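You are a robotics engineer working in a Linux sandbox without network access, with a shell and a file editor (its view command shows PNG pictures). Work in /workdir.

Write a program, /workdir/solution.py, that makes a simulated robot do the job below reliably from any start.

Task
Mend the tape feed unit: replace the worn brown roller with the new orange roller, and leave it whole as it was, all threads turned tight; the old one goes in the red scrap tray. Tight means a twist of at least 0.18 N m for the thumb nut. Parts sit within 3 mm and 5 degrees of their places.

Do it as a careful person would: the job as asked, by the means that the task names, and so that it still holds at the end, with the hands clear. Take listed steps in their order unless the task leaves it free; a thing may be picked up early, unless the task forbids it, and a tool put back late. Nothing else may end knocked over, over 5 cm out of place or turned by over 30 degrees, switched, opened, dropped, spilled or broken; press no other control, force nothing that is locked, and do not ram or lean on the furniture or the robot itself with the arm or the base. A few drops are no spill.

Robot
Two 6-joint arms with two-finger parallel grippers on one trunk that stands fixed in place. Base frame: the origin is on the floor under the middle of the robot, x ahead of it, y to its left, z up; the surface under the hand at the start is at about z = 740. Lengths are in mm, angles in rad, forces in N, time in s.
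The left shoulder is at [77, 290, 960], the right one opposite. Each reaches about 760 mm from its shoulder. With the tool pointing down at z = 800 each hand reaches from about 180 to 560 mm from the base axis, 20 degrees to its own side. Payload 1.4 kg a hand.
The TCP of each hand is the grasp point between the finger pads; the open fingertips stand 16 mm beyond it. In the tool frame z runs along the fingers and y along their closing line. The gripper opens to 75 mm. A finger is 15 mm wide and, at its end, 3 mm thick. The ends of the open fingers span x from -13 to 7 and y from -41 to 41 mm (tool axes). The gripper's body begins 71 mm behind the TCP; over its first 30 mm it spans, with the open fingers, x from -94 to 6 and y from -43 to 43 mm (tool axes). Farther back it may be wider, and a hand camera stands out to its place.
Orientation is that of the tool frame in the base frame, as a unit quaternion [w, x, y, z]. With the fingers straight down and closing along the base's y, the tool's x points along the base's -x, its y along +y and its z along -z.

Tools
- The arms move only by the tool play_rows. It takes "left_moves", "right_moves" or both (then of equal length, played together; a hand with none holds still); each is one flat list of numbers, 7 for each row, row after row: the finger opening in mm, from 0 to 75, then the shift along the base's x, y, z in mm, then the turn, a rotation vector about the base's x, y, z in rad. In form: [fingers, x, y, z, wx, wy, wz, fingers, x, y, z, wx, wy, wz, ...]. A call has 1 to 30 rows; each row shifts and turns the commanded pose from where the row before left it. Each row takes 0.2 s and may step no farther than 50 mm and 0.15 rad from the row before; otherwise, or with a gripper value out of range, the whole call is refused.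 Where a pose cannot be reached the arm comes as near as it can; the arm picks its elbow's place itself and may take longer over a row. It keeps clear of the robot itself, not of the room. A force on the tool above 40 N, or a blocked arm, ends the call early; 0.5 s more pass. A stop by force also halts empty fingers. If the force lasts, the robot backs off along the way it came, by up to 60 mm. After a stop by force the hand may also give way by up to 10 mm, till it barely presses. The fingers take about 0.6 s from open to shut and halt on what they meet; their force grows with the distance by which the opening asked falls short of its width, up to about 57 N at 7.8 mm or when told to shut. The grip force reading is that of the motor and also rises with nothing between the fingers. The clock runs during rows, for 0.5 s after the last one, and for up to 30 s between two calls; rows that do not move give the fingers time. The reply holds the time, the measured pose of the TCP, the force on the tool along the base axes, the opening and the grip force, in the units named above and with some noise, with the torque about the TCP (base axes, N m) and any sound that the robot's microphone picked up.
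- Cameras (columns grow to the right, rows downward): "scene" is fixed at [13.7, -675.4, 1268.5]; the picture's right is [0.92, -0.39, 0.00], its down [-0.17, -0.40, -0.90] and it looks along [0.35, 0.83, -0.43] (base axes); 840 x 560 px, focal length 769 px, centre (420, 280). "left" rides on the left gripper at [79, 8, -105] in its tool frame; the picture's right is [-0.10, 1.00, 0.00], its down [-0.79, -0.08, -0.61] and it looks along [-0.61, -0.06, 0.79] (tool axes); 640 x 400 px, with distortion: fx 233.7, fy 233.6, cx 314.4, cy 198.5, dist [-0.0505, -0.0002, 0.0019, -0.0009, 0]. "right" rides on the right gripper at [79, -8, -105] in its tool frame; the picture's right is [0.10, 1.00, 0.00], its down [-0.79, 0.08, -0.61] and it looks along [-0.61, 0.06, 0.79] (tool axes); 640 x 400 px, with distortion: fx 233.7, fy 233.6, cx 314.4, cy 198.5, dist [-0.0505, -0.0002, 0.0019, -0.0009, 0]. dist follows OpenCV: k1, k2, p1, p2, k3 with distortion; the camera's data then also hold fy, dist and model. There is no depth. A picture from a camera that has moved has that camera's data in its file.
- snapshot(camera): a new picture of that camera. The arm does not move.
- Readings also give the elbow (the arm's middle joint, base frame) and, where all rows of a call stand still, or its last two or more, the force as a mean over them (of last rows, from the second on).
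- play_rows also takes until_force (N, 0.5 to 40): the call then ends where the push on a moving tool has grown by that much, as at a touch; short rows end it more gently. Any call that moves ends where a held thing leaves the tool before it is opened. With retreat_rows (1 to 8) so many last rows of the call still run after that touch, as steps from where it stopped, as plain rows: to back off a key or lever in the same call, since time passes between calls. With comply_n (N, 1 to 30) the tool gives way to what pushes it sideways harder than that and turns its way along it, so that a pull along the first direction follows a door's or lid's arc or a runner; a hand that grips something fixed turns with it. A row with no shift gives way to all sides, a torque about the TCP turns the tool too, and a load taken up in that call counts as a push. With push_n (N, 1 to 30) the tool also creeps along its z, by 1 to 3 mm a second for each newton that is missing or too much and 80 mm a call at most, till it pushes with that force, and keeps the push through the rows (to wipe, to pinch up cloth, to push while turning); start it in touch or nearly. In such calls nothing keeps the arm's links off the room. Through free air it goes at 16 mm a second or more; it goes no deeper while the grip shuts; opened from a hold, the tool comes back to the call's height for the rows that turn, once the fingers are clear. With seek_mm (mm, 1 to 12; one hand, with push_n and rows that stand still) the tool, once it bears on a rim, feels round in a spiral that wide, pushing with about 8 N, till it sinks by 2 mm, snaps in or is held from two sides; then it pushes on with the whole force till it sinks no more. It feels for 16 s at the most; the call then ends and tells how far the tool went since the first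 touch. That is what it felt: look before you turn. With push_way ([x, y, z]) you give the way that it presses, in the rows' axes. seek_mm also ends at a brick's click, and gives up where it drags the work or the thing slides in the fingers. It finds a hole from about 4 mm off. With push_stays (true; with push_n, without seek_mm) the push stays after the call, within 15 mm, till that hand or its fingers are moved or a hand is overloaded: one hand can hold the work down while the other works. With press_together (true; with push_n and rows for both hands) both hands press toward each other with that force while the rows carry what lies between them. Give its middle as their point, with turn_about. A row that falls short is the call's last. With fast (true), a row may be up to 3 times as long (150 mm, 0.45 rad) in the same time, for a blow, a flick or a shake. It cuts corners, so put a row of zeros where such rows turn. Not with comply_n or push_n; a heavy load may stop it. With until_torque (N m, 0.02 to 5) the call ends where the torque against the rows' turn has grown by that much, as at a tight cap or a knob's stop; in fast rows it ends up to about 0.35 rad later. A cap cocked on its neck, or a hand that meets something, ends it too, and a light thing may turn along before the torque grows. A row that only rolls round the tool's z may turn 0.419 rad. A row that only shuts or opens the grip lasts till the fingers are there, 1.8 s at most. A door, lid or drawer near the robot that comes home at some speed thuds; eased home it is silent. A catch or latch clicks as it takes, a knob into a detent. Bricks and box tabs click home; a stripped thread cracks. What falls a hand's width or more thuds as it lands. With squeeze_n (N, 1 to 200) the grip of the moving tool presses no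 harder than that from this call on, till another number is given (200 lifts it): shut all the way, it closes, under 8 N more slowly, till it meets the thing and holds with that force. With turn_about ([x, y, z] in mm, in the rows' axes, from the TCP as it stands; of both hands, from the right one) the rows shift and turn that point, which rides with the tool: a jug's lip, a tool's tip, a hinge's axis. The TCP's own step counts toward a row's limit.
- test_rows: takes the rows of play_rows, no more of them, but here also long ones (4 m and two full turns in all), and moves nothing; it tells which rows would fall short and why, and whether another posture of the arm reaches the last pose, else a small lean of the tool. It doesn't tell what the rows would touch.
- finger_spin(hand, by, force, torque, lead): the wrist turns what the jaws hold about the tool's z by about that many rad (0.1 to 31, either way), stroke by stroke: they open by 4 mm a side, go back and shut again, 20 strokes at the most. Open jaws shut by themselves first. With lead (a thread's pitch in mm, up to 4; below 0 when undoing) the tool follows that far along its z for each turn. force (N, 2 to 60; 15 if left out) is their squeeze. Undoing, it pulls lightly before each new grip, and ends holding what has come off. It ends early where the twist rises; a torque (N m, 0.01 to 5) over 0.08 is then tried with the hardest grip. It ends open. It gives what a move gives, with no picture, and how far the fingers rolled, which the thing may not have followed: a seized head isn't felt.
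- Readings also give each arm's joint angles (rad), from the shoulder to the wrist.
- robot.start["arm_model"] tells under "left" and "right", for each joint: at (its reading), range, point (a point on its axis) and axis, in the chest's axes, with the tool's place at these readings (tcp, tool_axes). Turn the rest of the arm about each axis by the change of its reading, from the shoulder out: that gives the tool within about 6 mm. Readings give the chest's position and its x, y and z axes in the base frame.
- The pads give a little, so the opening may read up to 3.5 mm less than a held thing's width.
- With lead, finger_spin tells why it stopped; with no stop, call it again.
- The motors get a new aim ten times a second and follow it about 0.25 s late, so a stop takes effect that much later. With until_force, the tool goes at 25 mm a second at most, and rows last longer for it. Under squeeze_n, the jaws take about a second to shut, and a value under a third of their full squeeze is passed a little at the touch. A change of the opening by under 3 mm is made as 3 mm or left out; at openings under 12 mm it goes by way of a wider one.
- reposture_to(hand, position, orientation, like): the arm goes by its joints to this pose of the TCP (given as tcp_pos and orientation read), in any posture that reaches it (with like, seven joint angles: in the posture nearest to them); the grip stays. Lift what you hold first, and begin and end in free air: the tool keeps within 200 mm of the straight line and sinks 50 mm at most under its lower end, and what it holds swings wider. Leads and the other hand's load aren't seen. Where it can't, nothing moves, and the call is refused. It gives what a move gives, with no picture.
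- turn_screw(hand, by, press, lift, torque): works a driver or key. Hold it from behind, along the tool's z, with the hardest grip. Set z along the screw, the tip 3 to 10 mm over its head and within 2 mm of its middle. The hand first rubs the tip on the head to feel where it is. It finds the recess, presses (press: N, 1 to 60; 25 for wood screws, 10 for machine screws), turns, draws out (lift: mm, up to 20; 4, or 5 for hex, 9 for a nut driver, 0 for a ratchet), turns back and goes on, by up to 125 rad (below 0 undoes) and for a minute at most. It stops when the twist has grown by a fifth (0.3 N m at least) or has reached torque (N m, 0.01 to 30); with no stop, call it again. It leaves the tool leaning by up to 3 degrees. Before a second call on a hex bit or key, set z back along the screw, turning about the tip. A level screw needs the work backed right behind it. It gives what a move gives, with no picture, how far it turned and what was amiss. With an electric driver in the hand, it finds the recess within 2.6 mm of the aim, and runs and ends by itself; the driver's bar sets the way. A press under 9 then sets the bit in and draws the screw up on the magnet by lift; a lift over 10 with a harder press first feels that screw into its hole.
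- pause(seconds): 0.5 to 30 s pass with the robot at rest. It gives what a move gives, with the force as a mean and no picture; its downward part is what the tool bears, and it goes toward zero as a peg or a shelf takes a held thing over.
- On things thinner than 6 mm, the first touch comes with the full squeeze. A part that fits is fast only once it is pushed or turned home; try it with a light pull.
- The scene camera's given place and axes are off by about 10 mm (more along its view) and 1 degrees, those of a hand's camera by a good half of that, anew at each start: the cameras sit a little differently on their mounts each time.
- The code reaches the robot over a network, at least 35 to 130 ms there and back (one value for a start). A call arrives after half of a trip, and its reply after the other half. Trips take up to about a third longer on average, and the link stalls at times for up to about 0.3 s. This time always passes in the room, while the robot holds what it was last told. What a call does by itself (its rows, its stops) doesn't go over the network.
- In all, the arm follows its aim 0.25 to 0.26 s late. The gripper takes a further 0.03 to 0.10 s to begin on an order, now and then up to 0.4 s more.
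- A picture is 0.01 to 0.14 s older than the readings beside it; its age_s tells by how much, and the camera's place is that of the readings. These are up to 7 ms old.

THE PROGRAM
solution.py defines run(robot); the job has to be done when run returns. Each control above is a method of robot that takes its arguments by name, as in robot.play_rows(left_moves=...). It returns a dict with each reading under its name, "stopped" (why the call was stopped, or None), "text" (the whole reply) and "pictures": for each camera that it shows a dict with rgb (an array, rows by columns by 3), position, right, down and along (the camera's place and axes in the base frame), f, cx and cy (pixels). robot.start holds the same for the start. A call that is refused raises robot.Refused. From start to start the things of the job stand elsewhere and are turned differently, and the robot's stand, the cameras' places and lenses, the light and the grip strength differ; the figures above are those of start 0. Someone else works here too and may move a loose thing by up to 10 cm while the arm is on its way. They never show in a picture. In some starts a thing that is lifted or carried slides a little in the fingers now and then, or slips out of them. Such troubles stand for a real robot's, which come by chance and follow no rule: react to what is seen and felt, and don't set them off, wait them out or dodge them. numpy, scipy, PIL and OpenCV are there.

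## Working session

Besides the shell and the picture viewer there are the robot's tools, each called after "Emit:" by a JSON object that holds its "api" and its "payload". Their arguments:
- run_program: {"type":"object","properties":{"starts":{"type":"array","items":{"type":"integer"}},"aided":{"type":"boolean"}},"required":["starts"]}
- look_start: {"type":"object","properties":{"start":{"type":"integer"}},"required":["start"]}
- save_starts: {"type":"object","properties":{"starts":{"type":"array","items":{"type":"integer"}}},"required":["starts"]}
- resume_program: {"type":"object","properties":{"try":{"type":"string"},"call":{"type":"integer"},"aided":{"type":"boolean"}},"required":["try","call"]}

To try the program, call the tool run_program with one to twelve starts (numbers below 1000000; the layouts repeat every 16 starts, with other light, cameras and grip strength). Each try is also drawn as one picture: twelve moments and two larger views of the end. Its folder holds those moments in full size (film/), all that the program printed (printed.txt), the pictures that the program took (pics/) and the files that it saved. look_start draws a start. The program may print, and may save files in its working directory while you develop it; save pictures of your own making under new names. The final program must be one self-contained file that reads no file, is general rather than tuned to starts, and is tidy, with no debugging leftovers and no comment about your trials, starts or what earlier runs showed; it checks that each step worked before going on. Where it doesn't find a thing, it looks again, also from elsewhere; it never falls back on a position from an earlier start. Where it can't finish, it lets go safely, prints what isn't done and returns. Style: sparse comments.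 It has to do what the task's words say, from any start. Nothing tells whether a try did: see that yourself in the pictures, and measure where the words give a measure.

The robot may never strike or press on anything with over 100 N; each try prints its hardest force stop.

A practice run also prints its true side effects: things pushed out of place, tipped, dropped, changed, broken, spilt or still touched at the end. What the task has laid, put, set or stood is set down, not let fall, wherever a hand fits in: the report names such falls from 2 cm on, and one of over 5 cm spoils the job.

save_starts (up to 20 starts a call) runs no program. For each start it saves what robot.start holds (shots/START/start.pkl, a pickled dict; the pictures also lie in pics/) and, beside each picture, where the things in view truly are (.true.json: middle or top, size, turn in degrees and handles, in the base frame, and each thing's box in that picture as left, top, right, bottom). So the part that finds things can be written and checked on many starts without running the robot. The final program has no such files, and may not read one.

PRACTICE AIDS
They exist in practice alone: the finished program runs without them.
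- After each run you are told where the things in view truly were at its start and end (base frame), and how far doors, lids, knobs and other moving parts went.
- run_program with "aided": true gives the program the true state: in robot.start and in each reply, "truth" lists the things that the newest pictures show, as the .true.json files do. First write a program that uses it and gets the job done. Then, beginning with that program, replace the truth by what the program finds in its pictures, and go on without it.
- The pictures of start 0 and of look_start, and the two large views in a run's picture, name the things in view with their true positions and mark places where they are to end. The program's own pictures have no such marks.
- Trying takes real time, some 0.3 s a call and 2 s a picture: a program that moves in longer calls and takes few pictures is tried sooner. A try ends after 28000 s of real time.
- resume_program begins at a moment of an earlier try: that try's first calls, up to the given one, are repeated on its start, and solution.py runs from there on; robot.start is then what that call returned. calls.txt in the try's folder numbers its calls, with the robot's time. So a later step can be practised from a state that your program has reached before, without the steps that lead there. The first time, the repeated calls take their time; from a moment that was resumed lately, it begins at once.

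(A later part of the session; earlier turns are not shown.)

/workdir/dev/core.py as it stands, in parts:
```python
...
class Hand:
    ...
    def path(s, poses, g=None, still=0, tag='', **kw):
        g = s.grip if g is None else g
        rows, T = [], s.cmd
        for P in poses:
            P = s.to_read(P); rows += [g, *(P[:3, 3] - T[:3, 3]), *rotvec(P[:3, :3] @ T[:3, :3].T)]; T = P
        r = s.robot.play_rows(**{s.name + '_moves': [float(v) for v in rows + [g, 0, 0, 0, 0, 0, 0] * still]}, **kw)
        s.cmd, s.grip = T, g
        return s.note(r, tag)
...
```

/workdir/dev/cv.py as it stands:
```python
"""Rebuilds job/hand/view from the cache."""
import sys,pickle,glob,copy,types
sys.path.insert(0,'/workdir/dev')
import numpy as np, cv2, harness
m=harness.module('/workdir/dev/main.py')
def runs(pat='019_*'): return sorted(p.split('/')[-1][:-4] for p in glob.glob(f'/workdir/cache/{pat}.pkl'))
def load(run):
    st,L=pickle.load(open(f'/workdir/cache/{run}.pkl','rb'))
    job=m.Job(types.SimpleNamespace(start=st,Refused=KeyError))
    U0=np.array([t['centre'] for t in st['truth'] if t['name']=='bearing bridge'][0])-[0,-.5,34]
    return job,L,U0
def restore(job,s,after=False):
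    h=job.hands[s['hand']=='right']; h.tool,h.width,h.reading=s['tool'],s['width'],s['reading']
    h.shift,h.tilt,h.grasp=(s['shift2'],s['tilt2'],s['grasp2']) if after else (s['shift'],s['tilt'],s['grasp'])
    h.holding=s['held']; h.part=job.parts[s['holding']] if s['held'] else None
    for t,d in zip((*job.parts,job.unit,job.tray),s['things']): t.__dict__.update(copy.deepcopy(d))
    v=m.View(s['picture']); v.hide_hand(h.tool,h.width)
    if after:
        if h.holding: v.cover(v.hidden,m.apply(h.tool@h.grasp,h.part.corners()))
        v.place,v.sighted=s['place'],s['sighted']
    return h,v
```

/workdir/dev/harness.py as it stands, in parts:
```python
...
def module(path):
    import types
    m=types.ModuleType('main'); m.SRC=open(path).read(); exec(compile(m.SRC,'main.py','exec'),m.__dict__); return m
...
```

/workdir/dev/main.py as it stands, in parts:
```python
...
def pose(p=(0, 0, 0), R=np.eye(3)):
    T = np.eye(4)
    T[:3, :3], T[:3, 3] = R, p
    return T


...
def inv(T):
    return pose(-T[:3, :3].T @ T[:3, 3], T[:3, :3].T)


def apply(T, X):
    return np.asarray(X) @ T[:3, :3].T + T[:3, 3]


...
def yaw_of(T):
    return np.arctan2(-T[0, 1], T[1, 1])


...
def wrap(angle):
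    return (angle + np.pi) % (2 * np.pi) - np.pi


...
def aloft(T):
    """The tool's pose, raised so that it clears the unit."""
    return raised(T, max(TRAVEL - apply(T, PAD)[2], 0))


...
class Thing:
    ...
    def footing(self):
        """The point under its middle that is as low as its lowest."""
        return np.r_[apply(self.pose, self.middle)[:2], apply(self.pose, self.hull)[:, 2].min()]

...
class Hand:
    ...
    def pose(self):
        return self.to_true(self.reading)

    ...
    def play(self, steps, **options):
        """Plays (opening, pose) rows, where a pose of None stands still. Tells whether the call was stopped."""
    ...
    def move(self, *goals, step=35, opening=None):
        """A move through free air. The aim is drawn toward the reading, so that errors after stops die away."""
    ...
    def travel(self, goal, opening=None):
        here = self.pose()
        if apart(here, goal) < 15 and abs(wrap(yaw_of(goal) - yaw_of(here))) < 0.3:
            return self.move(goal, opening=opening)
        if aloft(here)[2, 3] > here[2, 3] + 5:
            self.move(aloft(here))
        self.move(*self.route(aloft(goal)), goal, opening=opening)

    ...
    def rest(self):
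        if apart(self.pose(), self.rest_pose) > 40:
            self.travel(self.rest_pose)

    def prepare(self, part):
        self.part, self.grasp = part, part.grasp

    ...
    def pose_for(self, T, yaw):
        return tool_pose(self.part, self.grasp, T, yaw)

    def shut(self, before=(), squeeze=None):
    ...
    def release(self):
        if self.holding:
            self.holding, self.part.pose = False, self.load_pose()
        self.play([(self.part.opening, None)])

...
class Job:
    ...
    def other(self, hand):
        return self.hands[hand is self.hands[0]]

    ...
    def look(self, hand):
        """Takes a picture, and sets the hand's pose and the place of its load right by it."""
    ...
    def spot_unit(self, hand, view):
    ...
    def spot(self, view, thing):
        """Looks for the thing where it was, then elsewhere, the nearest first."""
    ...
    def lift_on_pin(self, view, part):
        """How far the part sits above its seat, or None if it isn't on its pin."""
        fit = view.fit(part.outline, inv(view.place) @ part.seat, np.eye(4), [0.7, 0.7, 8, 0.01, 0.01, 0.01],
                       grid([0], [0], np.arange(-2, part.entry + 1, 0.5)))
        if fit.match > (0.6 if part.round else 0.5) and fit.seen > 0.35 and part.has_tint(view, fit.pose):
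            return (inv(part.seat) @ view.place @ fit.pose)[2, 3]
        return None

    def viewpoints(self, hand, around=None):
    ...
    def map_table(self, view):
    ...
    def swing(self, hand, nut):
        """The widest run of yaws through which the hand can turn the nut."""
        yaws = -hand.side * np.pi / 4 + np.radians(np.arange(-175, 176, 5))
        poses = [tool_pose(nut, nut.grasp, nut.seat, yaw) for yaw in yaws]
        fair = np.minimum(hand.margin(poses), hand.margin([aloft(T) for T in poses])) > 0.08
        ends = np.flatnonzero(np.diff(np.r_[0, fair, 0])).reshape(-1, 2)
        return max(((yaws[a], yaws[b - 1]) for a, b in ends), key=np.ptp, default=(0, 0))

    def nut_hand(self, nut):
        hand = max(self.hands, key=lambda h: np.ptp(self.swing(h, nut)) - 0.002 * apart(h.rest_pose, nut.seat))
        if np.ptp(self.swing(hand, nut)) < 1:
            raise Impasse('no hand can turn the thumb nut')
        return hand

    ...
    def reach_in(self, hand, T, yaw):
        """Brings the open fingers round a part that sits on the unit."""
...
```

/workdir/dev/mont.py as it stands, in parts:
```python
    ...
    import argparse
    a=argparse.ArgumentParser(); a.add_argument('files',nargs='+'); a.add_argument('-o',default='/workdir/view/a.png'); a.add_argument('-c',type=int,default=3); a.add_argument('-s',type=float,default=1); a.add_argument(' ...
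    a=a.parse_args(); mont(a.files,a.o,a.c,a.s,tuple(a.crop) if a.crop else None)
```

Emit:
{"api": "run_program", "payload": {"starts": [100,101,102,103,104,105,106,107,108,109,110,111]}}

```text
start 100: the program ran to its end; ended at 578 s after 346 calls; force stops 0; side effects: none; picture: runs/026_start100/film.png
truly, at the start (base frame, mm): blue pinch roller middle [367.0, -3.0, 794.0], turned -90.0 degrees; orange roller middle [284.0, -74.0, 751.0], turned -79.0 degrees; bearing bridge middle [367.0, 13.0, 814.0], turned -90.0 degrees; thumb nut middle [367.0, 75.0, 826.0], turned -90.0 degrees; thumb nut middle [367.0, -49.0, 826.0], turned -90.0 degrees; worn brown roller middle [367.0, 30.0, 791.0], turned -90.0 degrees; red scrap tray inside top [417.0, 313.0, 744.0], turned -87.0 degrees; red scrap tray middle [417.0, 313.0, 757.0], turned -87.0 degrees; leaflet middle [659.0, 129.0, 873.0], turned -88.0 degrees
truly, at the end (base frame, mm): blue pinch roller middle [367.0, -3.0, 794.0], turned -90.0 degrees; orange roller middle [367.0, 30.0, 791.0], turned -17.0 degrees; bearing bridge middle [367.0, 13.0, 814.0], turned -90.0 degrees; thumb nut middle [367.0, 75.0, 826.0], turned -89.0 degrees; thumb nut middle [367.0, -49.0, 826.0], turned 29.0 degrees; worn brown roller middle [419.0, 315.0, 755.0], turned -95.0 degrees; red scrap tray inside top [417.0, 313.0, 744.0], turned -87.0 degrees; red scrap tray middle [417.0, 313.0, 757.0], turned -87.0 degrees
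Done: find the unit, the new roller and the tray.
Done: take the first thumb nut off.
Done: take the second thumb nut off.
Done: take the bridge off.
Done: tell which roller is the worn one.
Done: put the worn roller in the scrap tray.
Trying again: the orange roller does not show from close by.
Done: put the orange roller on.
Done: put the bridge back.
Done: screw the first thumb nut tight.
Done: screw the second thumb nut tight.

start 101: the program ran to its end; ended at 606 s after 404 calls; force stops 0; side effects: none; picture: runs/026_start101/film.png
truly, at the start (base frame, mm): blue pinch roller middle [367.0, -103.0, 794.0], turned -90.0 degrees; orange roller middle [273.0, -149.0, 751.0], turned 33.0 degrees; bearing bridge middle [367.0, -87.0, 814.0], turned -90.0 degrees; thumb nut middle [367.0, -25.0, 826.0], turned -90.0 degrees; thumb nut middle [367.0, -149.0, 826.0], turned -90.0 degrees; worn brown roller middle [367.0, -70.0, 791.0], turned -90.0 degrees; red scrap tray inside top [417.0, 213.0, 744.0], turned -87.0 degrees; red scrap tray middle [417.0, 213.0, 757.0], turned -87.0 degrees; leaflet middle [684.0, -154.0, 873.0], turned -78.0 degrees
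truly, at the end (base frame, mm): blue pinch roller middle [367.0, -103.0, 794.0], turned -90.0 degrees; orange roller middle [367.0, -70.0, 791.0], turned 33.0 degrees; bearing bridge middle [367.0, -87.0, 814.0], turned -90.0 degrees; thumb nut middle [367.0, -25.0, 826.0], turned -126.0 degrees; thumb nut middle [367.0, -149.0, 826.0], turned 40.0 degrees; worn brown roller middle [415.0, 216.0, 755.0], turned -94.0 degrees; red scrap tray inside top [417.0, 213.0, 744.0], turned -87.0 degrees; red scrap tray middle [417.0, 213.0, 757.0], turned -87.0 degrees
Done: find the unit, the new roller and the tray.
Done: take the first thumb nut off.
Done: take the second thumb nut off.
Done: take the bridge off.
Done: tell which roller is the worn one.
Done: put the worn roller in the scrap tray.
Trying again: the orange roller does not show from close by.
Done: put the orange roller on.
Done: put the bridge back.
Done: screw the first thumb nut tight.
Done: screw the second thumb nut tight.

start 102: the program ran to its end; ended at 568 s after 352 calls; force stops 0; side effects: none; picture: runs/026_start102/film.png
truly, at the start (base frame, mm): blue pinch roller middle [417.0, -53.0, 794.0], turned -90.0 degrees; orange roller middle [352.0, -196.0, 751.0], turned -86.0 degrees; bearing bridge middle [417.0, -37.0, 814.0], turned -90.0 degrees; thumb nut middle [417.0, 25.0, 826.0], turned -90.0 degrees; thumb nut middle [417.0, -99.0, 826.0], turned -90.0 degrees; worn brown roller middle [417.0, -20.0, 791.0], turned -90.0 degrees; red scrap tray inside top [467.0, 263.0, 744.0], turned -87.0 degrees; red scrap tray middle [467.0, 263.0, 757.0], turned -87.0 degrees
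truly, at the end (base frame, mm): blue pinch roller middle [417.0, -53.0, 794.0], turned -90.0 degrees; orange roller middle [417.0, -20.0, 791.0], turned 6.0 degrees; bearing bridge middle [417.0, -37.0, 814.0], turned -90.0 degrees; thumb nut middle [417.0, 25.0, 826.0], turned 19.0 degrees; thumb nut middle [417.0, -99.0, 826.0], turned 83.0 degrees; worn brown roller middle [472.0, 265.0, 755.0], turned -91.0 degrees; red scrap tray inside top [467.0, 263.0, 744.0], turned -87.0 degrees; red scrap tray middle [467.0, 263.0, 757.0], turned -87.0 degrees
Done: find the unit, the new roller and the tray.
Done: take the first thumb nut off.
Done: take the second thumb nut off.
Done: take the bridge off.
Done: tell which roller is the worn one.
Done: put the worn roller in the scrap tray.
Done: put the orange roller on.
Done: put the bridge back.
Trying again: the thumb nut does not show from close by.
Done: screw the first thumb nut tight.
Done: screw the second thumb nut tight.

start 103: the program ran to its end; ended at 524 s after 320 calls; force stops 0; side effects: none; picture: runs/026_start103/film.png
truly, at the start (base frame, mm): blue pinch roller middle [417.0, -3.0, 794.0], turned -90.0 degrees; orange roller middle [370.0, -294.0, 751.0], turned 101.0 degrees; bearing bridge middle [417.0, 13.0, 814.0], turned -90.0 degrees; thumb nut middle [417.0, 75.0, 826.0], turned -90.0 degrees; thumb nut middle [417.0, -49.0, 826.0], turned -90.0 degrees; worn brown roller middle [417.0, 30.0, 791.0], turned -90.0 degrees; red scrap tray inside top [467.0, 313.0, 744.0], turned -87.0 degrees; red scrap tray middle [467.0, 313.0, 757.0], turned -87.0 degrees; leaflet middle [687.0, -106.0, 873.0], turned -69.0 degrees
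truly, at the end (base frame, mm): blue pinch roller middle [417.0, -3.0, 794.0], turned -90.0 degrees; orange roller middle [417.0, 30.0, 791.0], turned -168.0 degrees; bearing bridge middle [417.0, 13.0, 814.0], turned -90.0 degrees; thumb nut middle [417.0, 75.0, 826.0], turned 57.0 degrees; thumb nut middle [417.0, -49.0, 826.0], turned -126.0 degrees; worn brown roller middle [474.0, 315.0, 755.0], turned -91.0 degrees; red scrap tray inside top [467.0, 313.0, 744.0], turned -87.0 degrees; red scrap tray middle [467.0, 313.0, 757.0], turned -87.0 degrees
Done: find the unit, the new roller and the tray.
Done: take the first thumb nut off.
Done: take the second thumb nut off.
Done: take the bridge off.
Done: tell which roller is the worn one.
Done: put the worn roller in the scrap tray.
Done: put the orange roller on.
Done: put the bridge back.
Done: screw the first thumb nut tight.
Done: screw the second thumb nut tight.

start 104: the program ran to its end; ended at 531 s after 332 calls; force stops 0; side effects: none; picture: runs/026_start104/film.png
truly, at the start (base frame, mm): blue pinch roller middle [417.0, -103.0, 794.0], turned -90.0 degrees; orange roller middle [366.0, -224.0, 751.0], turned 106.0 degrees; bearing bridge middle [417.0, -87.0, 814.0], turned -90.0 degrees; thumb nut middle [417.0, -25.0, 826.0], turned -90.0 degrees; thumb nut middle [417.0, -149.0, 826.0], turned -90.0 degrees; worn brown roller middle [417.0, -70.0, 791.0], turned -90.0 degrees; red scrap tray inside top [467.0, 213.0, 744.0], turned -87.0 degrees; red scrap tray middle [467.0, 213.0, 757.0], turned -87.0 degrees; leaflet middle [657.0, -206.0, 873.0], turned -82.0 degrees
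truly, at the end (base frame, mm): blue pinch roller middle [417.0, -103.0, 794.0], turned -90.0 degrees; orange roller middle [417.0, -70.0, 791.0], turned -89.0 degrees; bearing bridge middle [417.0, -87.0, 814.0], turned -90.0 degrees; thumb nut middle [417.0, -25.0, 826.0], turned 7.0 degrees; thumb nut middle [417.0, -149.0, 826.0], turned -1.0 degrees; worn brown roller middle [465.0, 214.0, 755.0], turned -91.0 degrees; red scrap tray inside top [467.0, 213.0, 744.0], turned -87.0 degrees; red scrap tray middle [467.0, 213.0, 757.0], turned -87.0 degrees; leaflet middle [657.0, -206.0, 873.0], turned -82.0 degrees
Done: find the unit, the new roller and the tray.
Done: take the first thumb nut off.
Done: take the second thumb nut off.
Done: take the bridge off.
Done: tell which roller is the worn one.
Done: put the worn roller in the scrap tray.
Done: put the orange roller on.
Done: put the bridge back.
Done: screw the first thumb nut tight.
Done: screw the second thumb nut tight.

start 105: the program ran to its end; ended at 579 s after 329 calls; force stops 0; side effects: none; picture: runs/026_start105/film.png
truly, at the start (base frame, mm): blue pinch roller middle [367.0, -53.0, 794.0], turned -90.0 degrees; orange roller middle [274.0, -220.0, 751.0], turned 95.0 degrees; bearing bridge middle [367.0, -37.0, 814.0], turned -90.0 degrees; thumb nut middle [367.0, 25.0, 826.0], turned -90.0 degrees; thumb nut middle [367.0, -99.0, 826.0], turned -90.0 degrees; worn brown roller middle [367.0, -20.0, 791.0], turned -90.0 degrees; red scrap tray inside top [417.0, 263.0, 744.0], turned -87.0 degrees; red scrap tray middle [417.0, 263.0, 757.0], turned -87.0 degrees; leaflet middle [642.0, -138.0, 873.0], turned -83.0 degrees
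truly, at the end (base frame, mm): blue pinch roller middle [367.0, -53.0, 794.0], turned -90.0 degrees; orange roller middle [367.0, -20.0, 791.0], turned 124.0 degrees; bearing bridge middle [367.0, -37.0, 814.0], turned -90.0 degrees; thumb nut middle [367.0, 25.0, 826.0], turned 88.0 degrees; thumb nut middle [367.0, -99.0, 826.0], turned 78.0 degrees; worn brown roller middle [419.0, 264.0, 755.0], turned -90.0 degrees; red scrap tray inside top [417.0, 263.0, 744.0], turned -87.0 degrees; red scrap tray middle [417.0, 263.0, 757.0], turned -87.0 degrees; leaflet middle [642.0, -138.0, 873.0], turned -83.0 degrees
Done: find the unit, the new roller and the tray.
Done: take the first thumb nut off.
Done: take the second thumb nut off.
Done: take the bridge off.
Done: tell which roller is the worn one.
Done: put the worn roller in the scrap tray.
Done: put the orange roller on.
Done: put the bridge back.
Done: screw the first thumb nut tight.
Done: screw the second thumb nut tight.

start 106: the program ran to its end; ended at 541 s after 340 calls; force stops 0; side effects: none; picture: runs/026_start106/film.png
truly, at the start (base frame, mm): blue pinch roller middle [417.0, -53.0, 794.0], turned -90.0 degrees; orange roller middle [362.0, -219.0, 751.0], turned -71.0 degrees; bearing bridge middle [417.0, -37.0, 814.0], turned -90.0 degrees; thumb nut middle [417.0, 25.0, 826.0], turned -90.0 degrees; thumb nut middle [417.0, -99.0, 826.0], turned -90.0 degrees; worn brown roller middle [417.0, -20.0, 791.0], turned -90.0 degrees; red scrap tray inside top [467.0, 263.0, 744.0], turned -87.0 degrees; red scrap tray middle [467.0, 263.0, 757.0], turned -87.0 degrees; leaflet middle [616.0, -80.0, 873.0], turned -93.0 degrees
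truly, at the end (base frame, mm): blue pinch roller middle [417.0, -53.0, 794.0], turned -90.0 degrees; orange roller middle [417.0, -20.0, 791.0], turned 15.0 degrees; bearing bridge middle [417.0, -36.0, 814.0], turned -90.0 degrees; thumb nut middle [417.0, 25.0, 826.0], turned 7.0 degrees; thumb nut middle [417.0, -99.0, 826.0], turned -91.0 degrees; worn brown roller middle [466.0, 267.0, 755.0], turned -91.0 degrees; red scrap tray inside top [467.0, 263.0, 744.0], turned -87.0 degrees; red scrap tray middle [467.0, 263.0, 757.0], turned -87.0 degrees
Done: find the unit, the new roller and the tray.
Done: take the first thumb nut off.
Done: take the second thumb nut off.
Done: take the bridge off.
Done: tell which roller is the worn one.
Done: put the worn roller in the scrap tray.
Done: put the orange roller on.
Done: put the bridge back.
Done: screw the first thumb nut tight.
Done: screw the second thumb nut tight.

start 107: the program ran to its end; ended at 531 s after 338 calls; force stops 0; side effects: none; picture: runs/026_start107/film.png
truly, at the start (base frame, mm): blue pinch roller middle [367.0, -53.0, 794.0], turned -90.0 degrees; orange roller middle [290.0, -173.0, 751.0], turned 109.0 degrees; bearing bridge middle [367.0, -37.0, 814.0], turned -90.0 degrees; thumb nut middle [367.0, 25.0, 826.0], turned -90.0 degrees; thumb nut middle [367.0, -99.0, 826.0], turned -90.0 degrees; worn brown roller middle [367.0, -20.0, 791.0], turned -90.0 degrees; red scrap tray inside top [417.0, 263.0, 744.0], turned -87.0 degrees; leaflet middle [542.0, -140.0, 873.0], turned -96.0 degrees; red scrap tray middle [417.0, 263.0, 757.0], turned -87.0 degrees
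truly, at the end (base frame, mm): blue pinch roller middle [367.0, -53.0, 794.0], turned -90.0 degrees; orange roller middle [367.0, -20.0, 791.0], turned 151.0 degrees; bearing bridge middle [367.0, -37.0, 814.0], turned -90.0 degrees; thumb nut middle [367.0, 25.0, 826.0], turned -96.0 degrees; thumb nut middle [367.0, -99.0, 826.0], turned -93.0 degrees; worn brown roller middle [420.0, 260.0, 755.0], turned -90.0 degrees; red scrap tray inside top [417.0, 263.0, 744.0], turned -87.0 degrees; red scrap tray middle [417.0, 263.0, 757.0], turned -87.0 degrees; leaflet middle [542.0, -140.0, 873.0], turned -96.0 degrees
Done: find the unit, the new roller and the tray.
Done: take the first thumb nut off.
Done: take the second thumb nut off.
Done: take the bridge off.
Done: tell which roller is the worn one.
Done: put the worn roller in the scrap tray.
Done: put the orange roller on.
Done: put the bridge back.
Done: screw the first thumb nut tight.
Done: screw the second thumb nut tight.

start 108: the program ran to its end; ended at 595 s after 366 calls; force stops 0; side effects: none; picture: runs/026_start108/film.png
truly, at the start (base frame, mm): blue pinch roller middle [467.0, -153.0, 794.0], turned -90.0 degrees; orange roller middle [453.0, -289.0, 751.0], turned 117.0 degrees; bearing bridge middle [467.0, -137.0, 814.0], turned -90.0 degrees; thumb nut middle [467.0, -75.0, 826.0], turned -90.0 degrees; thumb nut middle [467.0, -199.0, 826.0], turned -90.0 degrees; worn brown roller middle [467.0, -120.0, 791.0], turned -90.0 degrees; red scrap tray inside top [517.0, 163.0, 744.0], turned -87.0 degrees; red scrap tray middle [517.0, 163.0, 757.0], turned -87.0 degrees; leaflet middle [641.0, -170.0, 873.0], turned -84.0 degrees
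truly, at the end (base frame, mm): blue pinch roller middle [467.0, -153.0, 794.0], turned -90.0 degrees; orange roller middle [467.0, -120.0, 791.0], turned -93.0 degrees; bearing bridge middle [467.0, -137.0, 814.0], turned -90.0 degrees; thumb nut middle [467.0, -75.0, 826.0], turned 9.0 degrees; thumb nut middle [467.0, -199.0, 826.0], turned 10.0 degrees; worn brown roller middle [512.0, 163.0, 755.0], turned -88.0 degrees; red scrap tray inside top [517.0, 163.0, 744.0], turned -87.0 degrees; red scrap tray middle [517.0, 163.0, 757.0], turned -87.0 degrees; leaflet middle [641.0, -170.0, 873.0], turned -84.0 degrees
Done: find the unit, the new roller and the tray.
Done: take the first thumb nut off.
Done: take the second thumb nut off.
Done: take the bridge off.
Done: tell which roller is the worn one.
Done: put the worn roller in the scrap tray.
Done: put the orange roller on.
Done: put the bridge back.
Done: screw the first thumb nut tight.
Done: screw the second thumb nut tight.

start 109: the program ran to its end; ended at 595 s after 386 calls; force stops 0; side effects: none; picture: runs/026_start109/film.png
truly, at the start (base frame, mm): blue pinch roller middle [467.0, -103.0, 794.0], turned -90.0 degrees; orange roller middle [427.0, -425.0, 751.0], turned -115.0 degrees; bearing bridge middle [467.0, -87.0, 814.0], turned -90.0 degrees; thumb nut middle [467.0, -25.0, 826.0], turned -90.0 degrees; thumb nut middle [467.0, -149.0, 826.0], turned -90.0 degrees; worn brown roller middle [467.0, -70.0, 791.0], turned -90.0 degrees; red scrap tray inside top [517.0, 213.0, 744.0], turned -87.0 degrees; red scrap tray middle [517.0, 213.0, 757.0], turned -87.0 degrees
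truly, at the end (base frame, mm): blue pinch roller middle [467.0, -103.0, 794.0], turned -90.0 degrees; orange roller middle [467.0, -70.0, 791.0], turned -25.0 degrees; bearing bridge middle [467.0, -87.0, 814.0], turned -90.0 degrees; thumb nut middle [467.0, -25.0, 826.0], turned -1.0 degrees; thumb nut middle [467.0, -149.0, 826.0], turned 143.0 degrees; worn brown roller middle [517.0, 215.0, 755.0], turned -30.0 degrees; red scrap tray inside top [517.0, 213.0, 744.0], turned -87.0 degrees; red scrap tray middle [517.0, 213.0, 757.0], turned -87.0 degrees
Done: find the unit, the new roller and the tray.
Done: take the first thumb nut off.
Done: take the second thumb nut off.
Trying again: the bridge slipped out of the fingers.
Done: take the bridge off.
Done: tell which roller is the worn one.
Trying again: the worn roller does not show from close by.
Done: put the worn roller in the scrap tray.
Done: put the orange roller on.
Done: put the bridge back.
Done: screw the first thumb nut tight.
Done: screw the second thumb nut tight.

start 110: the program ran to its end; ended at 560 s after 357 calls; force stops 0; side effects: none; picture: runs/026_start110/film.png
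truly, at the start (base frame, mm): blue pinch roller middle [467.0, -3.0, 794.0], turned -90.0 degrees; orange roller middle [331.0, -33.0, 751.0], turned 159.0 degrees; bearing bridge middle [467.0, 13.0, 814.0], turned -90.0 degrees; thumb nut middle [467.0, 75.0, 826.0], turned -90.0 degrees; thumb nut middle [467.0, -49.0, 826.0], turned -90.0 degrees; worn brown roller middle [467.0, 30.0, 791.0], turned -90.0 degrees; red scrap tray inside top [517.0, 313.0, 744.0], turned -87.0 degrees; red scrap tray middle [517.0, 313.0, 757.0], turned -87.0 degrees
truly, at the end (base frame, mm): blue pinch roller middle [467.0, -3.0, 794.0], turned -90.0 degrees; orange roller middle [467.0, 30.0, 791.0], turned 70.0 degrees; bearing bridge middle [467.0, 13.0, 814.0], turned -90.0 degrees; thumb nut middle [467.0, 75.0, 826.0], turned -89.0 degrees; thumb nut middle [467.0, -49.0, 826.0], turned 88.0 degrees; worn brown roller middle [519.0, 316.0, 755.0], turned -76.0 degrees; red scrap tray inside top [517.0, 313.0, 744.0], turned -87.0 degrees; red scrap tray middle [517.0, 313.0, 757.0], turned -87.0 degrees
Done: find the unit, the new roller and the tray.
Done: take the first thumb nut off.
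Done: take the second thumb nut off.
Done: take the bridge off.
Done: tell which roller is the worn one.
Done: put the worn roller in the scrap tray.
Done: put the orange roller on.
Done: put the bridge back.
Done: screw the first thumb nut tight.
Done: screw the second thumb nut tight.

start 111: the program ran to its end; ended at 549 s after 340 calls; force stops 1, the hardest at 40 N; side effects: none; picture: runs/026_start111/film.png
truly, at the start (base frame, mm): blue pinch roller middle [367.0, 47.0, 794.0], turned -90.0 degrees; orange roller middle [215.0, 18.0, 751.0], turned -36.0 degrees; bearing bridge middle [367.0, 63.0, 814.0], turned -90.0 degrees; thumb nut middle [367.0, 125.0, 826.0], turned -90.0 degrees; thumb nut middle [367.0, 1.0, 826.0], turned -90.0 degrees; worn brown roller middle [367.0, 80.0, 791.0], turned -90.0 degrees; red scrap tray inside top [417.0, 363.0, 744.0], turned -87.0 degrees; red scrap tray middle [417.0, 363.0, 757.0], turned -87.0 degrees; leaflet middle [656.0, 37.0, 873.0], turned -79.0 degrees
truly, at the end (base frame, mm): blue pinch roller middle [367.0, 47.0, 794.0], turned -90.0 degrees; orange roller middle [367.0, 80.0, 791.0], turned -36.0 degrees; bearing bridge middle [367.0, 63.0, 814.0], turned -90.0 degrees; thumb nut middle [367.0, 125.0, 826.0], turned -93.0 degrees; thumb nut middle [367.0, 1.0, 826.0], turned -172.0 degrees; worn brown roller middle [413.0, 376.0, 755.0], turned -74.0 degrees; red scrap tray inside top [417.0, 363.0, 744.0], turned -87.0 degrees; red scrap tray middle [417.0, 363.0, 757.0], turned -87.0 degrees
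Done: find the unit, the new roller and the tray.
Done: take the first thumb nut off.
Done: take the second thumb nut off.
Done: take the bridge off.
Done: tell which roller is the worn one.
Done: put the worn roller in the scrap tray.
Trying again: the left hand fell short.
Done: put the orange roller on.
Done: put the bridge back.
Done: screw the first thumb nut tight.
Done: screw the second thumb nut tight.
```

```bash
cd /workdir/runs/026_start100; ls; ls pics | wc -l; ls pics | head -8; sed -n 1,12p calls.txt | cut -c1-200
```

```text
calls.txt
film
film.png
pics
printed.txt
solution.py
130
000_left.json
000_left.png
000_right.json
000_right.png
000_scene.json
000_scene.png
002_right.json
002_right.png
1 0.8 s play_rows
2 0.9 s snapshot
3 5.3 s play_rows
4 5.4 s snapshot
5 7.1 s play_rows
6 7.2 s snapshot
7 10.6 s play_rows
8 10.8 s snapshot
9 13.9 s play_rows
10 14.0 s snapshot
11 14.8 s play_rows
12 14.9 s snapshot
```

View /workdir/runs/026_start111/film.png

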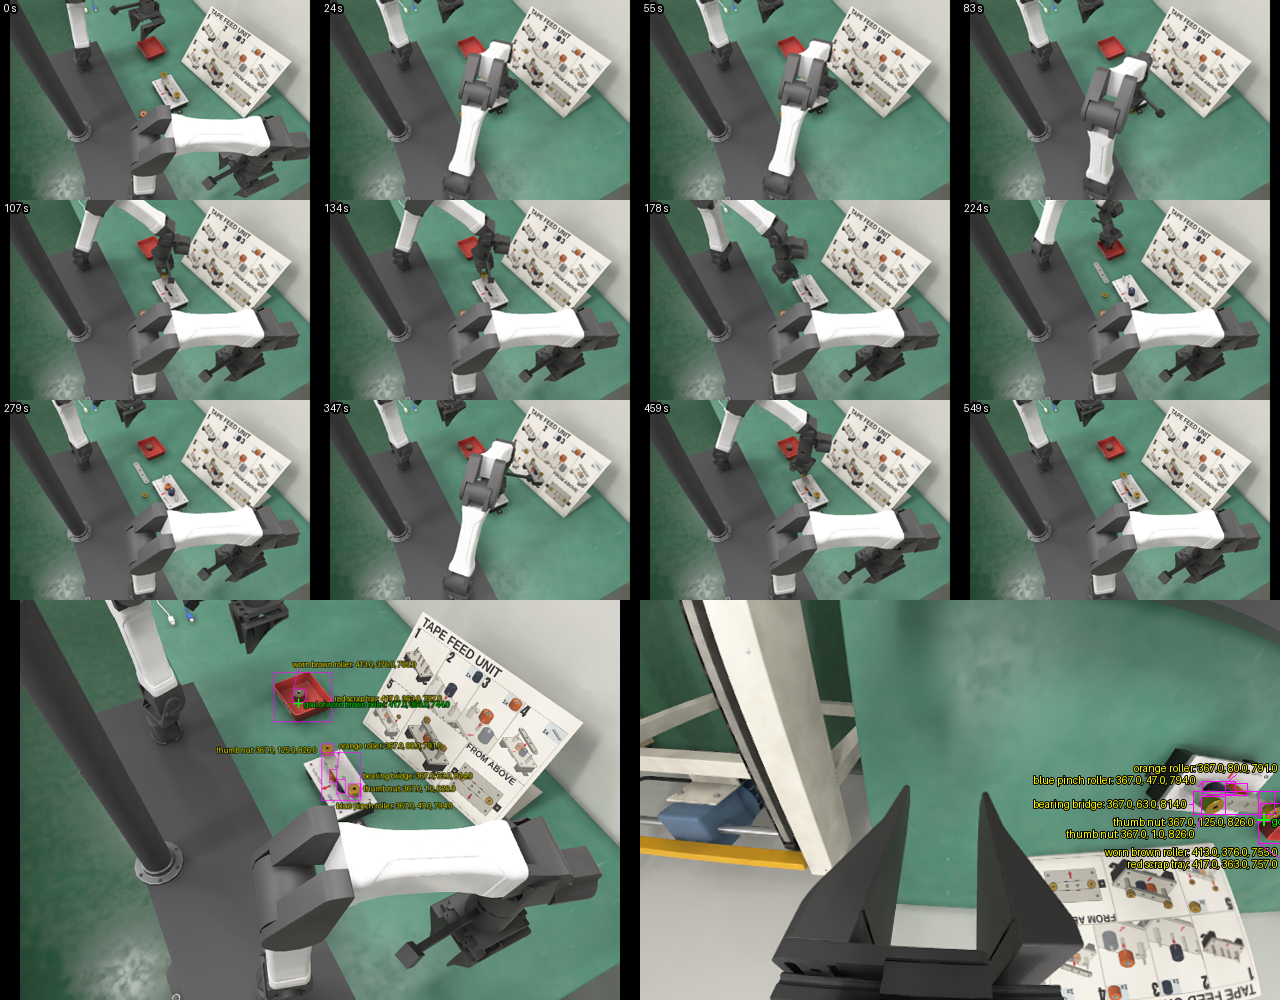

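```bash
cd /workdir/runs; cat > /workdir/dev/pm.py <<'EOF'
"""pm.py RUN lo hi: montage of a plain run's pictures"""
import sys,glob,cv2,numpy as np
run,lo,hi=sys.argv[1],int(sys.argv[2]),int(sys.argv[3])
F=[f for f in sorted(glob.glob(f'/workdir/runs/{run}/pics/*.png')) if lo<=int(f.split('/')[-1][:3])<=hi and 'scene' not in f]
ims=[]
for f in F:
    im=cv2.resize(cv2.imread(f),(400,250),interpolation=cv2.INTER_AREA); cv2.putText(im,f.split('/')[-1][:-4],(4,16),0,.55,(0,255,255),2); ims.append(im)
while len(ims)%4: ims.append(0*ims[0])
cv2.imwrite('/workdir/view/a.png',np.vstack([np.hstack(ims[i:i+4]) for i in range(0,len(ims),4)])); print(len(F))
EOF
python /workdir/dev/pm.py 026_start100 130 170
```

```text
7
```

View /workdir/view/a.png

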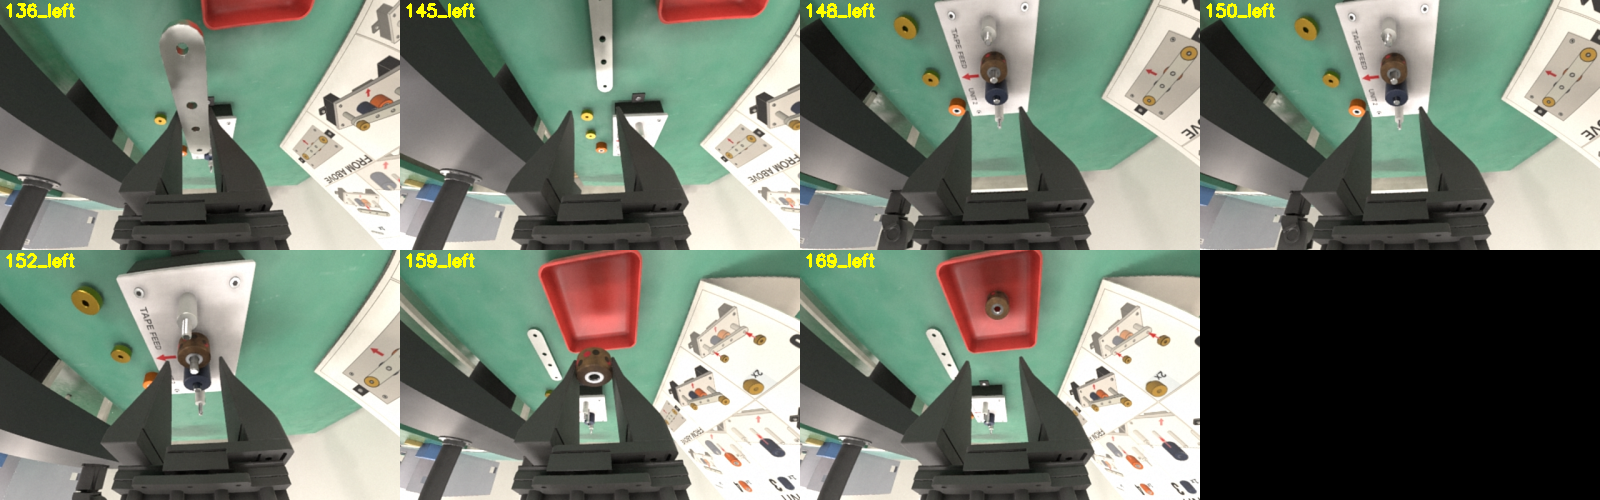

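```bash
python /workdir/dev/pm.py 026_start100 170 195
```

```text
9
```

View /workdir/view/a.png

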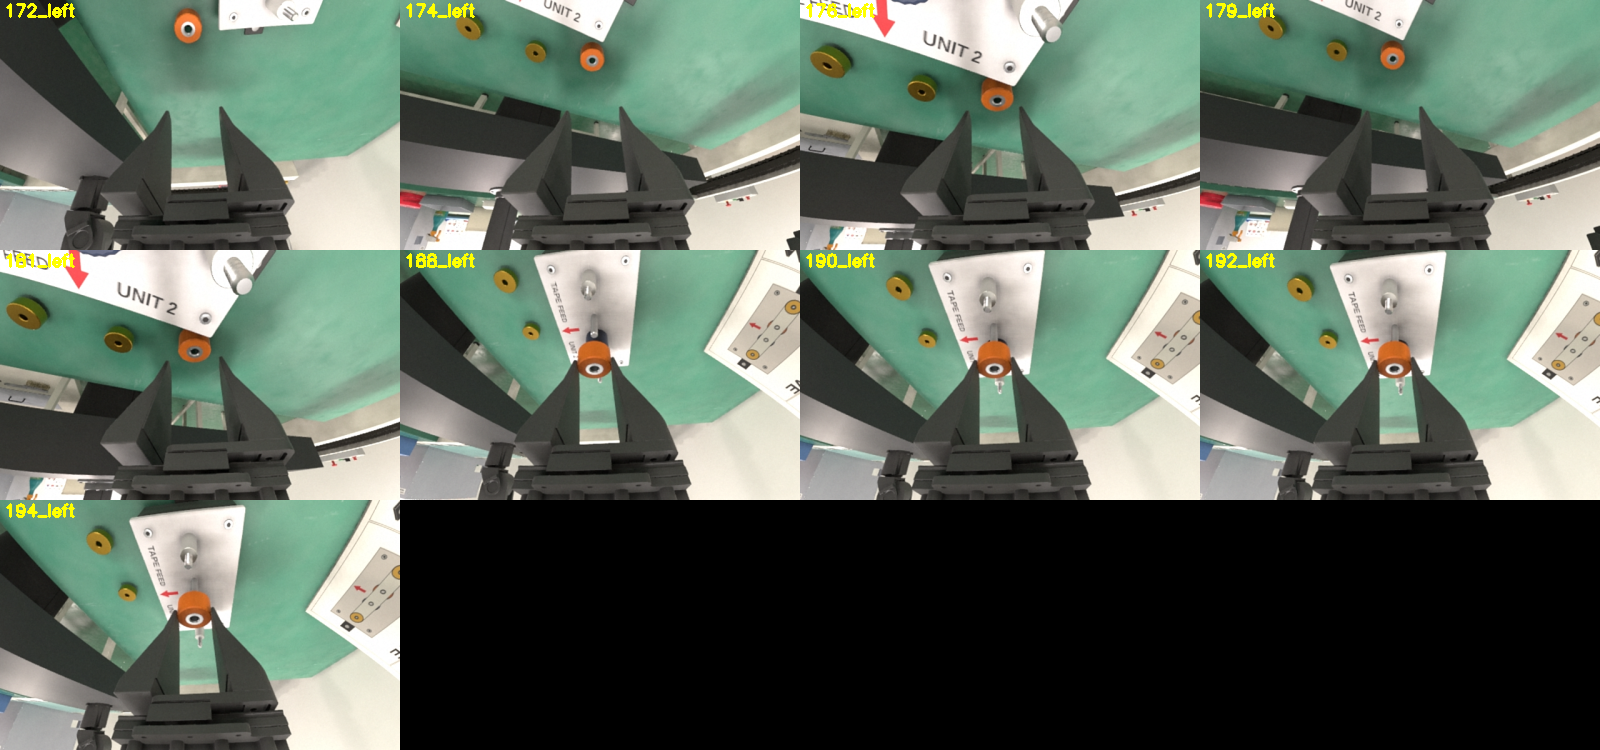

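```bash
cd /workdir/dev; cat > t45.py <<'EOF'
"""spot on all close_in views, for the part nearest to the pads"""
import sys,time; sys.path.insert(0,'/workdir/dev')
from cv import *
np.set_printoptions(precision=1,suppress=True,linewidth=200)
N=['orange roller','worn brown roller','bearing bridge','thumb nut','thumb nut']
tot=bad=0
for run in runs(sys.argv[1]):
    job,L,U0=load(run)
    for s in L:
        if not (s['by'].startswith('close_in') or s['by'].startswith('find<close_in')) or s['held']: continue
        h,v=restore(job,s,True)
        pad=m.apply(h.pose(),m.PAD)
        k=min((k for k,p in enumerate(job.parts) if not p.mounted),key=lambda k:np.linalg.norm(job.parts[k].footing()[:2]-pad[:2])); part=job.parts[k]
        if np.linalg.norm(part.footing()[:2]-pad[:2])>70: continue
        ok=job.spot(v,part); tot+=1
        T=m.inv(job.unit.pose)@part.pose; c=m.apply(T,part.middle)
        tr=[np.array(t['centre'])-U0 for t in s['truth'] or [] if t['name']==N[k]]
        e=min((c-t for t in tr),key=np.linalg.norm) if tr else None
        if not ok: bad+=1; print(run,s['n'],s['by'][:20],N[k],k,'sighted' if v.sighted else '',c,e,flush=True)
print(tot,bad)
EOF
(timeout 570 python t45.py '02[2]_*' > /tmp/a.out 2>&1 &  timeout 570 python t45.py '02[35]_*' > /tmp/b.out 2>&1; wait); cat /tmp/a.out /tmp/b.out
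```

```text
022_start59 196 close_in<pick<shift thumb nut 3 sighted [-103.8  -62.6  -28.9] [-0.8  0.9 -1.9]
022_start59 202 close_in<pick<shift thumb nut 3 sighted [-103.7  -62.7  -28.9] [-0.7  0.8 -1.9]
022_start59 208 close_in<pick<shift thumb nut 3 sighted [-103.7  -62.5  -28.9] [-0.7  1.  -1.9]
022_start60 156 find<close_in<pick worn brown roller 1 sighted [-40.2 147.  -28.6] [-57.2 -32.5   0.4]
022_start60 158 find<close_in<pick worn brown roller 1 sighted [-40.2 147.  -28.6] [-57.2 -32.5   0.4]
129 5
023_start66 289 close_in<pick<fetch thumb nut 3 sighted [ -67.5 -122.8  -31.9] [ 0.5 -0.3  0.1]
025_start66 174 find<close_in<pick orange roller 0 sighted [-140.8  -48.9  -27.6] [ 0.2 -0.4  1.4]
025_start66 391 close_in<pick<shift thumb nut 3 sighted [-32.4 -98.8 -32.2] None
025_start66 401 close_in<pick<shift thumb nut 3 sighted [-32.6 -98.8 -32.1] None
025_start66 406 close_in<pick<shift thumb nut 3 sighted [-32.6 -98.8 -31.8] None
025_start67 147 find<close_in<pick worn brown roller 1 sighted [-129.7  -92.3  -21.7] [-165.7 -302.8    7.3]
025_start67 149 find<close_in<pick worn brown roller 1 sighted [-129.7  -92.3  -21.7] [-165.7 -302.8    7.3]
025_start67 151 find<close_in<pick worn brown roller 1 sighted [-129.7  -92.3  -21.7] [-165.7 -302.8    7.3]
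025_start67 248 close_in<pick<fetch bearing bridge 2  [-74.7 130.  -34.9] [ 27.3 -41.5   1.1]
025_start79 333 find<close_in<pick thumb nut 4 sighted [-170.2   28.4  -29.5] [ 0.8 -0.1  2.5]
025_start79 335 find<close_in<pick thumb nut 4 sighted [-170.2   28.4  -29.5] [ 0.8 -0.1  2.5]
025_start79 344 close_in<pick<shift thumb nut 4 sighted [-167.4   32.6  -30.3] [3.6 4.1 1.7]
025_start79 349 close_in<pick<shift thumb nut 4 sighted [-171.3   27.   -30.7] [-0.3 -1.5  1.3]
025_start79 354 close_in<pick<shift thumb nut 4 sighted [-171.9   27.   -30.4] [-0.9 -1.5  1.6]
025_start79 359 close_in<pick<shift thumb nut 4 sighted [-170.2   26.8  -30.6] [ 0.8 -1.7  1.4]
025_start79 364 close_in<pick<shift thumb nut 4 sighted [-170.7   27.3  -30.4] [ 0.3 -1.2  1.6]
274 16
```

Emit:
{"api": "save_starts", "payload": {"starts": [103,108]}}

```text
shots/103: start.pkl, pics/000_scene.true.json, pics/000_right.true.json, pics/000_left.true.json
shots/108: start.pkl, pics/000_scene.true.json, pics/000_right.true.json, pics/000_left.true.json
```

```bash
cd /workdir; cat > dev/probe_loose.py <<'EOF'
"""Dev only: measures the twist at which each nut comes loose."""
import pickle, numpy as np, harness
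def go(robot,start):
    m=harness.module('/workdir/dev/main.py')
    old=pickle.load(open(f'/workdir/shots/{start}/start.pkl','rb'))
    class R:
        Refused=robot.Refused
        def __getattr__(s,n): return getattr(robot,n)
    r=R(); st=dict(old); st.update(robot.pause(seconds=0.5))
    st['arm_model']=old['arm_model']
    st['pictures']={n:robot.snapshot(camera=n)['pictures'][n] for n in('left','right')}
    r.start=st
    job=m.Job(r)
    for hand in job.hands[::-1]:
        for T in job.viewpoints(hand):
            hand.travel(T,75); view=job.look(hand)
            if view and job.spot_unit(hand,view): break
        job.map_table(view); hand.travel(hand.rest_pose,0)
    for nut in job.nuts:
        hand=job.nut_hand(nut); job.other(hand).rest(); hand.prepare(nut); low,high=job.swing(hand,nut)
        v=job.reach_in(hand,nut.seat,low); print('lift',job.lift_on_pin(v,nut))
        free=[]
        for k in range(1,9):
            hand.play([(nut.opening,hand.pose_for(nut.seat,low+.03*k))]); free.append(hand.torque)
        hand.shut(squeeze=200); tq=[]; yaw=[]
        for k in range(9,45):
            hand.play([(0,hand.pose_for(nut.seat,low+.03*k))]); tq.append(hand.torque); yaw.append(np.degrees(m.wrap(low+.03*k-m.yaw_of(hand.pose()))))
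        print(hand.name,'free',np.round(free,2).tolist()); print(' held',np.round(tq,2).tolist()); print(' lag',np.round(yaw,1).tolist())
        hand.release(); hand.move(m.aloft(hand.pose()))
EOF
cat > solution.py <<'EOF'
import sys; sys.path.insert(0,'/workdir/dev')
import probe_loose
def run(robot): probe_loose.go(robot,103)
EOF
```

```text
(no output)
```

Emit:
{"api": "run_program", "payload": {"starts": [103], "aided": true}}

```text
start 103: the program ran to its end; ended at 103 s after 114 calls; force stops 0; side effects: none; picture: runs/028_start103/film.png
truly, at the start (base frame, mm): blue pinch roller middle [417.0, -3.0, 794.0], turned -90.0 degrees; orange roller middle [370.0, -294.0, 751.0], turned 101.0 degrees; bearing bridge middle [417.0, 13.0, 814.0], turned -90.0 degrees; thumb nut middle [417.0, 75.0, 826.0], turned -90.0 degrees; thumb nut middle [417.0, -49.0, 826.0], turned -90.0 degrees; worn brown roller middle [417.0, 30.0, 791.0], turned -90.0 degrees; red scrap tray inside top [467.0, 313.0, 744.0], turned -87.0 degrees; red scrap tray middle [467.0, 313.0, 757.0], turned -87.0 degrees; leaflet middle [687.0, -106.0, 873.0], turned -69.0 degrees
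truly, at the end (base frame, mm): blue pinch roller middle [417.0, -3.0, 794.0], turned -90.0 degrees; orange roller middle [370.0, -294.0, 751.0], turned 101.0 degrees; bearing bridge middle [417.0, 13.0, 814.0], turned -90.0 degrees; thumb nut middle [417.0, 75.0, 826.0], turned -26.0 degrees; thumb nut middle [417.0, -49.0, 826.0], turned -28.0 degrees; worn brown roller middle [417.0, 30.0, 791.0], turned -90.0 degrees; red scrap tray inside top [467.0, 313.0, 744.0], turned -87.0 degrees; red scrap tray middle [467.0, 313.0, 757.0], turned -87.0 degrees; leaflet middle [687.0, -106.0, 873.0], turned -69.0 degrees
lift -0.2335905319214362
right free [-0.05, -0.08, -0.04, -0.05, -0.05, -0.06, -0.06, -0.09]
 held [-0.17, -0.14, -0.08, -0.07, -0.1, -0.13, -0.1, -0.03, -0.04, -0.09, -0.08, -0.01, -0.07, -0.1, -0.11, -0.12, -0.07, -0.02, -0.08, -0.01, -0.05, -0.12, -0.06, -0.05, -0.07, -0.08, -0.08, -0.1, -0.09, -0.09, -0.1, -0.09, -0.1, -0.09, -0.03, -0.07]
 lag [0.8, 0.7, 0.8, 0.8, 1.0, 0.8, 1.1, 0.5, 0.9, 0.9, 0.6, 0.7, 0.8, 0.6, 0.9, 0.8, 0.8, 0.7, 0.8, 1.0, 0.6, 0.8, 0.6, 0.4, 0.8, 0.4, 0.7, 0.3, 0.9, 0.7, 0.9, 0.9, 0.4, 0.8, 0.7, 0.7]
lift 0.11541237500318857
left free [-0.04, -0.04, -0.02, -0.05, -0.04, -0.04, -0.06, 0.0]
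 held [-0.06, -0.07, -0.08, -0.07, -0.12, -0.08, -0.06, -0.1, -0.06, -0.04, -0.07, -0.07, -0.03, -0.04, -0.04, -0.03, -0.04, -0.06, -0.07, -0.07, -0.04, -0.04, -0.05, -0.07, -0.04, -0.04, 0.0, -0.06, -0.03, -0.07, -0.11, -0.01, -0.08, -0.09, -0.07, -0.06]
 lag [1.0, 1.2, 0.7, 1.3, 1.5, 1.0, 1.2, 1.2, 0.7, 0.9, 0.5, 0.5, 0.9, 0.8, 1.0, 1.0, 1.0, 1.1, 0.9, 1.0, 1.2, 0.7, 1.1, 0.8, 1.0, 1.0, 0.9, 1.2, 1.1, 0.9, 0.9, 1.0, 1.0, 1.0, 1.1, 1.0]
```

Emit:
{"api": "resume_program", "payload": {"try": "026_start103", "call": 320, "aided": true}}

```text
start 103: the program ran to its end; ended at 630 s after 115 calls; force stops 0; side effects: none; picture: runs/029_start103/film.png
truly, at the start (base frame, mm): blue pinch roller middle [417.0, -3.0, 794.0], turned -90.0 degrees; orange roller middle [370.0, -294.0, 751.0], turned 101.0 degrees; bearing bridge middle [417.0, 13.0, 814.0], turned -90.0 degrees; thumb nut middle [417.0, 75.0, 826.0], turned -90.0 degrees; thumb nut middle [417.0, -49.0, 826.0], turned -90.0 degrees; worn brown roller middle [417.0, 30.0, 791.0], turned -90.0 degrees; red scrap tray inside top [467.0, 313.0, 744.0], turned -87.0 degrees; red scrap tray middle [467.0, 313.0, 757.0], turned -87.0 degrees; leaflet middle [687.0, -106.0, 873.0], turned -69.0 degrees
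truly, at the end (base frame, mm): blue pinch roller middle [417.0, -3.0, 794.0], turned -90.0 degrees; orange roller middle [417.0, 30.0, 791.0], turned -168.0 degrees; bearing bridge middle [417.0, 13.0, 814.0], turned -90.0 degrees; thumb nut middle [417.0, 75.0, 826.0], turned 121.0 degrees; thumb nut middle [417.0, -49.0, 826.0], turned -66.0 degrees; worn brown roller middle [474.0, 315.0, 755.0], turned -91.0 degrees; red scrap tray inside top [467.0, 313.0, 744.0], turned -87.0 degrees; red scrap tray middle [467.0, 313.0, 757.0], turned -87.0 degrees; leaflet middle [687.0, -106.0, 873.0], turned -69.0 degrees
lift -0.37820937275023425
right free [-0.02, -0.04, -0.05, -0.02, -0.07, -0.06, -0.02, 0.0]
 held [-0.29, -0.38, -0.48, -0.42, -0.45, -0.37, -0.33, -0.3, -0.22, -0.27, -0.23, -0.25, -0.17, -0.21, -0.14, -0.13, -0.08, -0.06, -0.09, -0.13, -0.08, -0.15, -0.06, -0.14, -0.06, -0.1, -0.1, -0.1, -0.09, -0.09, -0.05, -0.08, -0.05, -0.02, -0.07, -0.11]
 lag [1.7, 2.5, 2.9, 2.4, 2.6, 2.5, 2.4, 1.8, 2.4, 2.1, 1.8, 1.9, 1.8, 1.6, 1.5, 1.9, 1.2, 1.1, 1.0, 1.3, 1.0, 1.0, 1.3, 0.7, 0.7, 0.6, 0.8, 0.8, 0.8, 0.7, 0.8, 0.8, 0.8, 0.6, 0.8, 0.6]
lift 0.1464973640084537
left free [-0.04, -0.04, 0.01, -0.02, 0.0, -0.04, -0.05, -0.05]
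 held [-0.24, -0.34, -0.39, -0.27, -0.28, -0.28, -0.24, -0.23, -0.2, -0.19, -0.12, -0.11, -0.12, -0.08, -0.08, -0.14, -0.1, -0.1, -0.08, -0.06, -0.09, -0.07, -0.06, -0.08, -0.09, -0.04, -0.09, -0.07, -0.07, -0.06, -0.09, -0.05, -0.09, -0.03, -0.03, -0.08]
 lag [1.8, 2.6, 2.3, 2.2, 2.2, 2.1, 2.1, 1.9, 2.0, 1.9, 1.8, 1.2, 1.3, 1.6, 1.1, 1.1, 1.2, 1.1, 1.2, 0.7, 1.2, 0.9, 1.4, 1.2, 0.9, 1.2, 0.9, 1.3, 0.7, 1.1, 0.9, 0.9, 1.2, 0.9, 0.8, 0.8]
```

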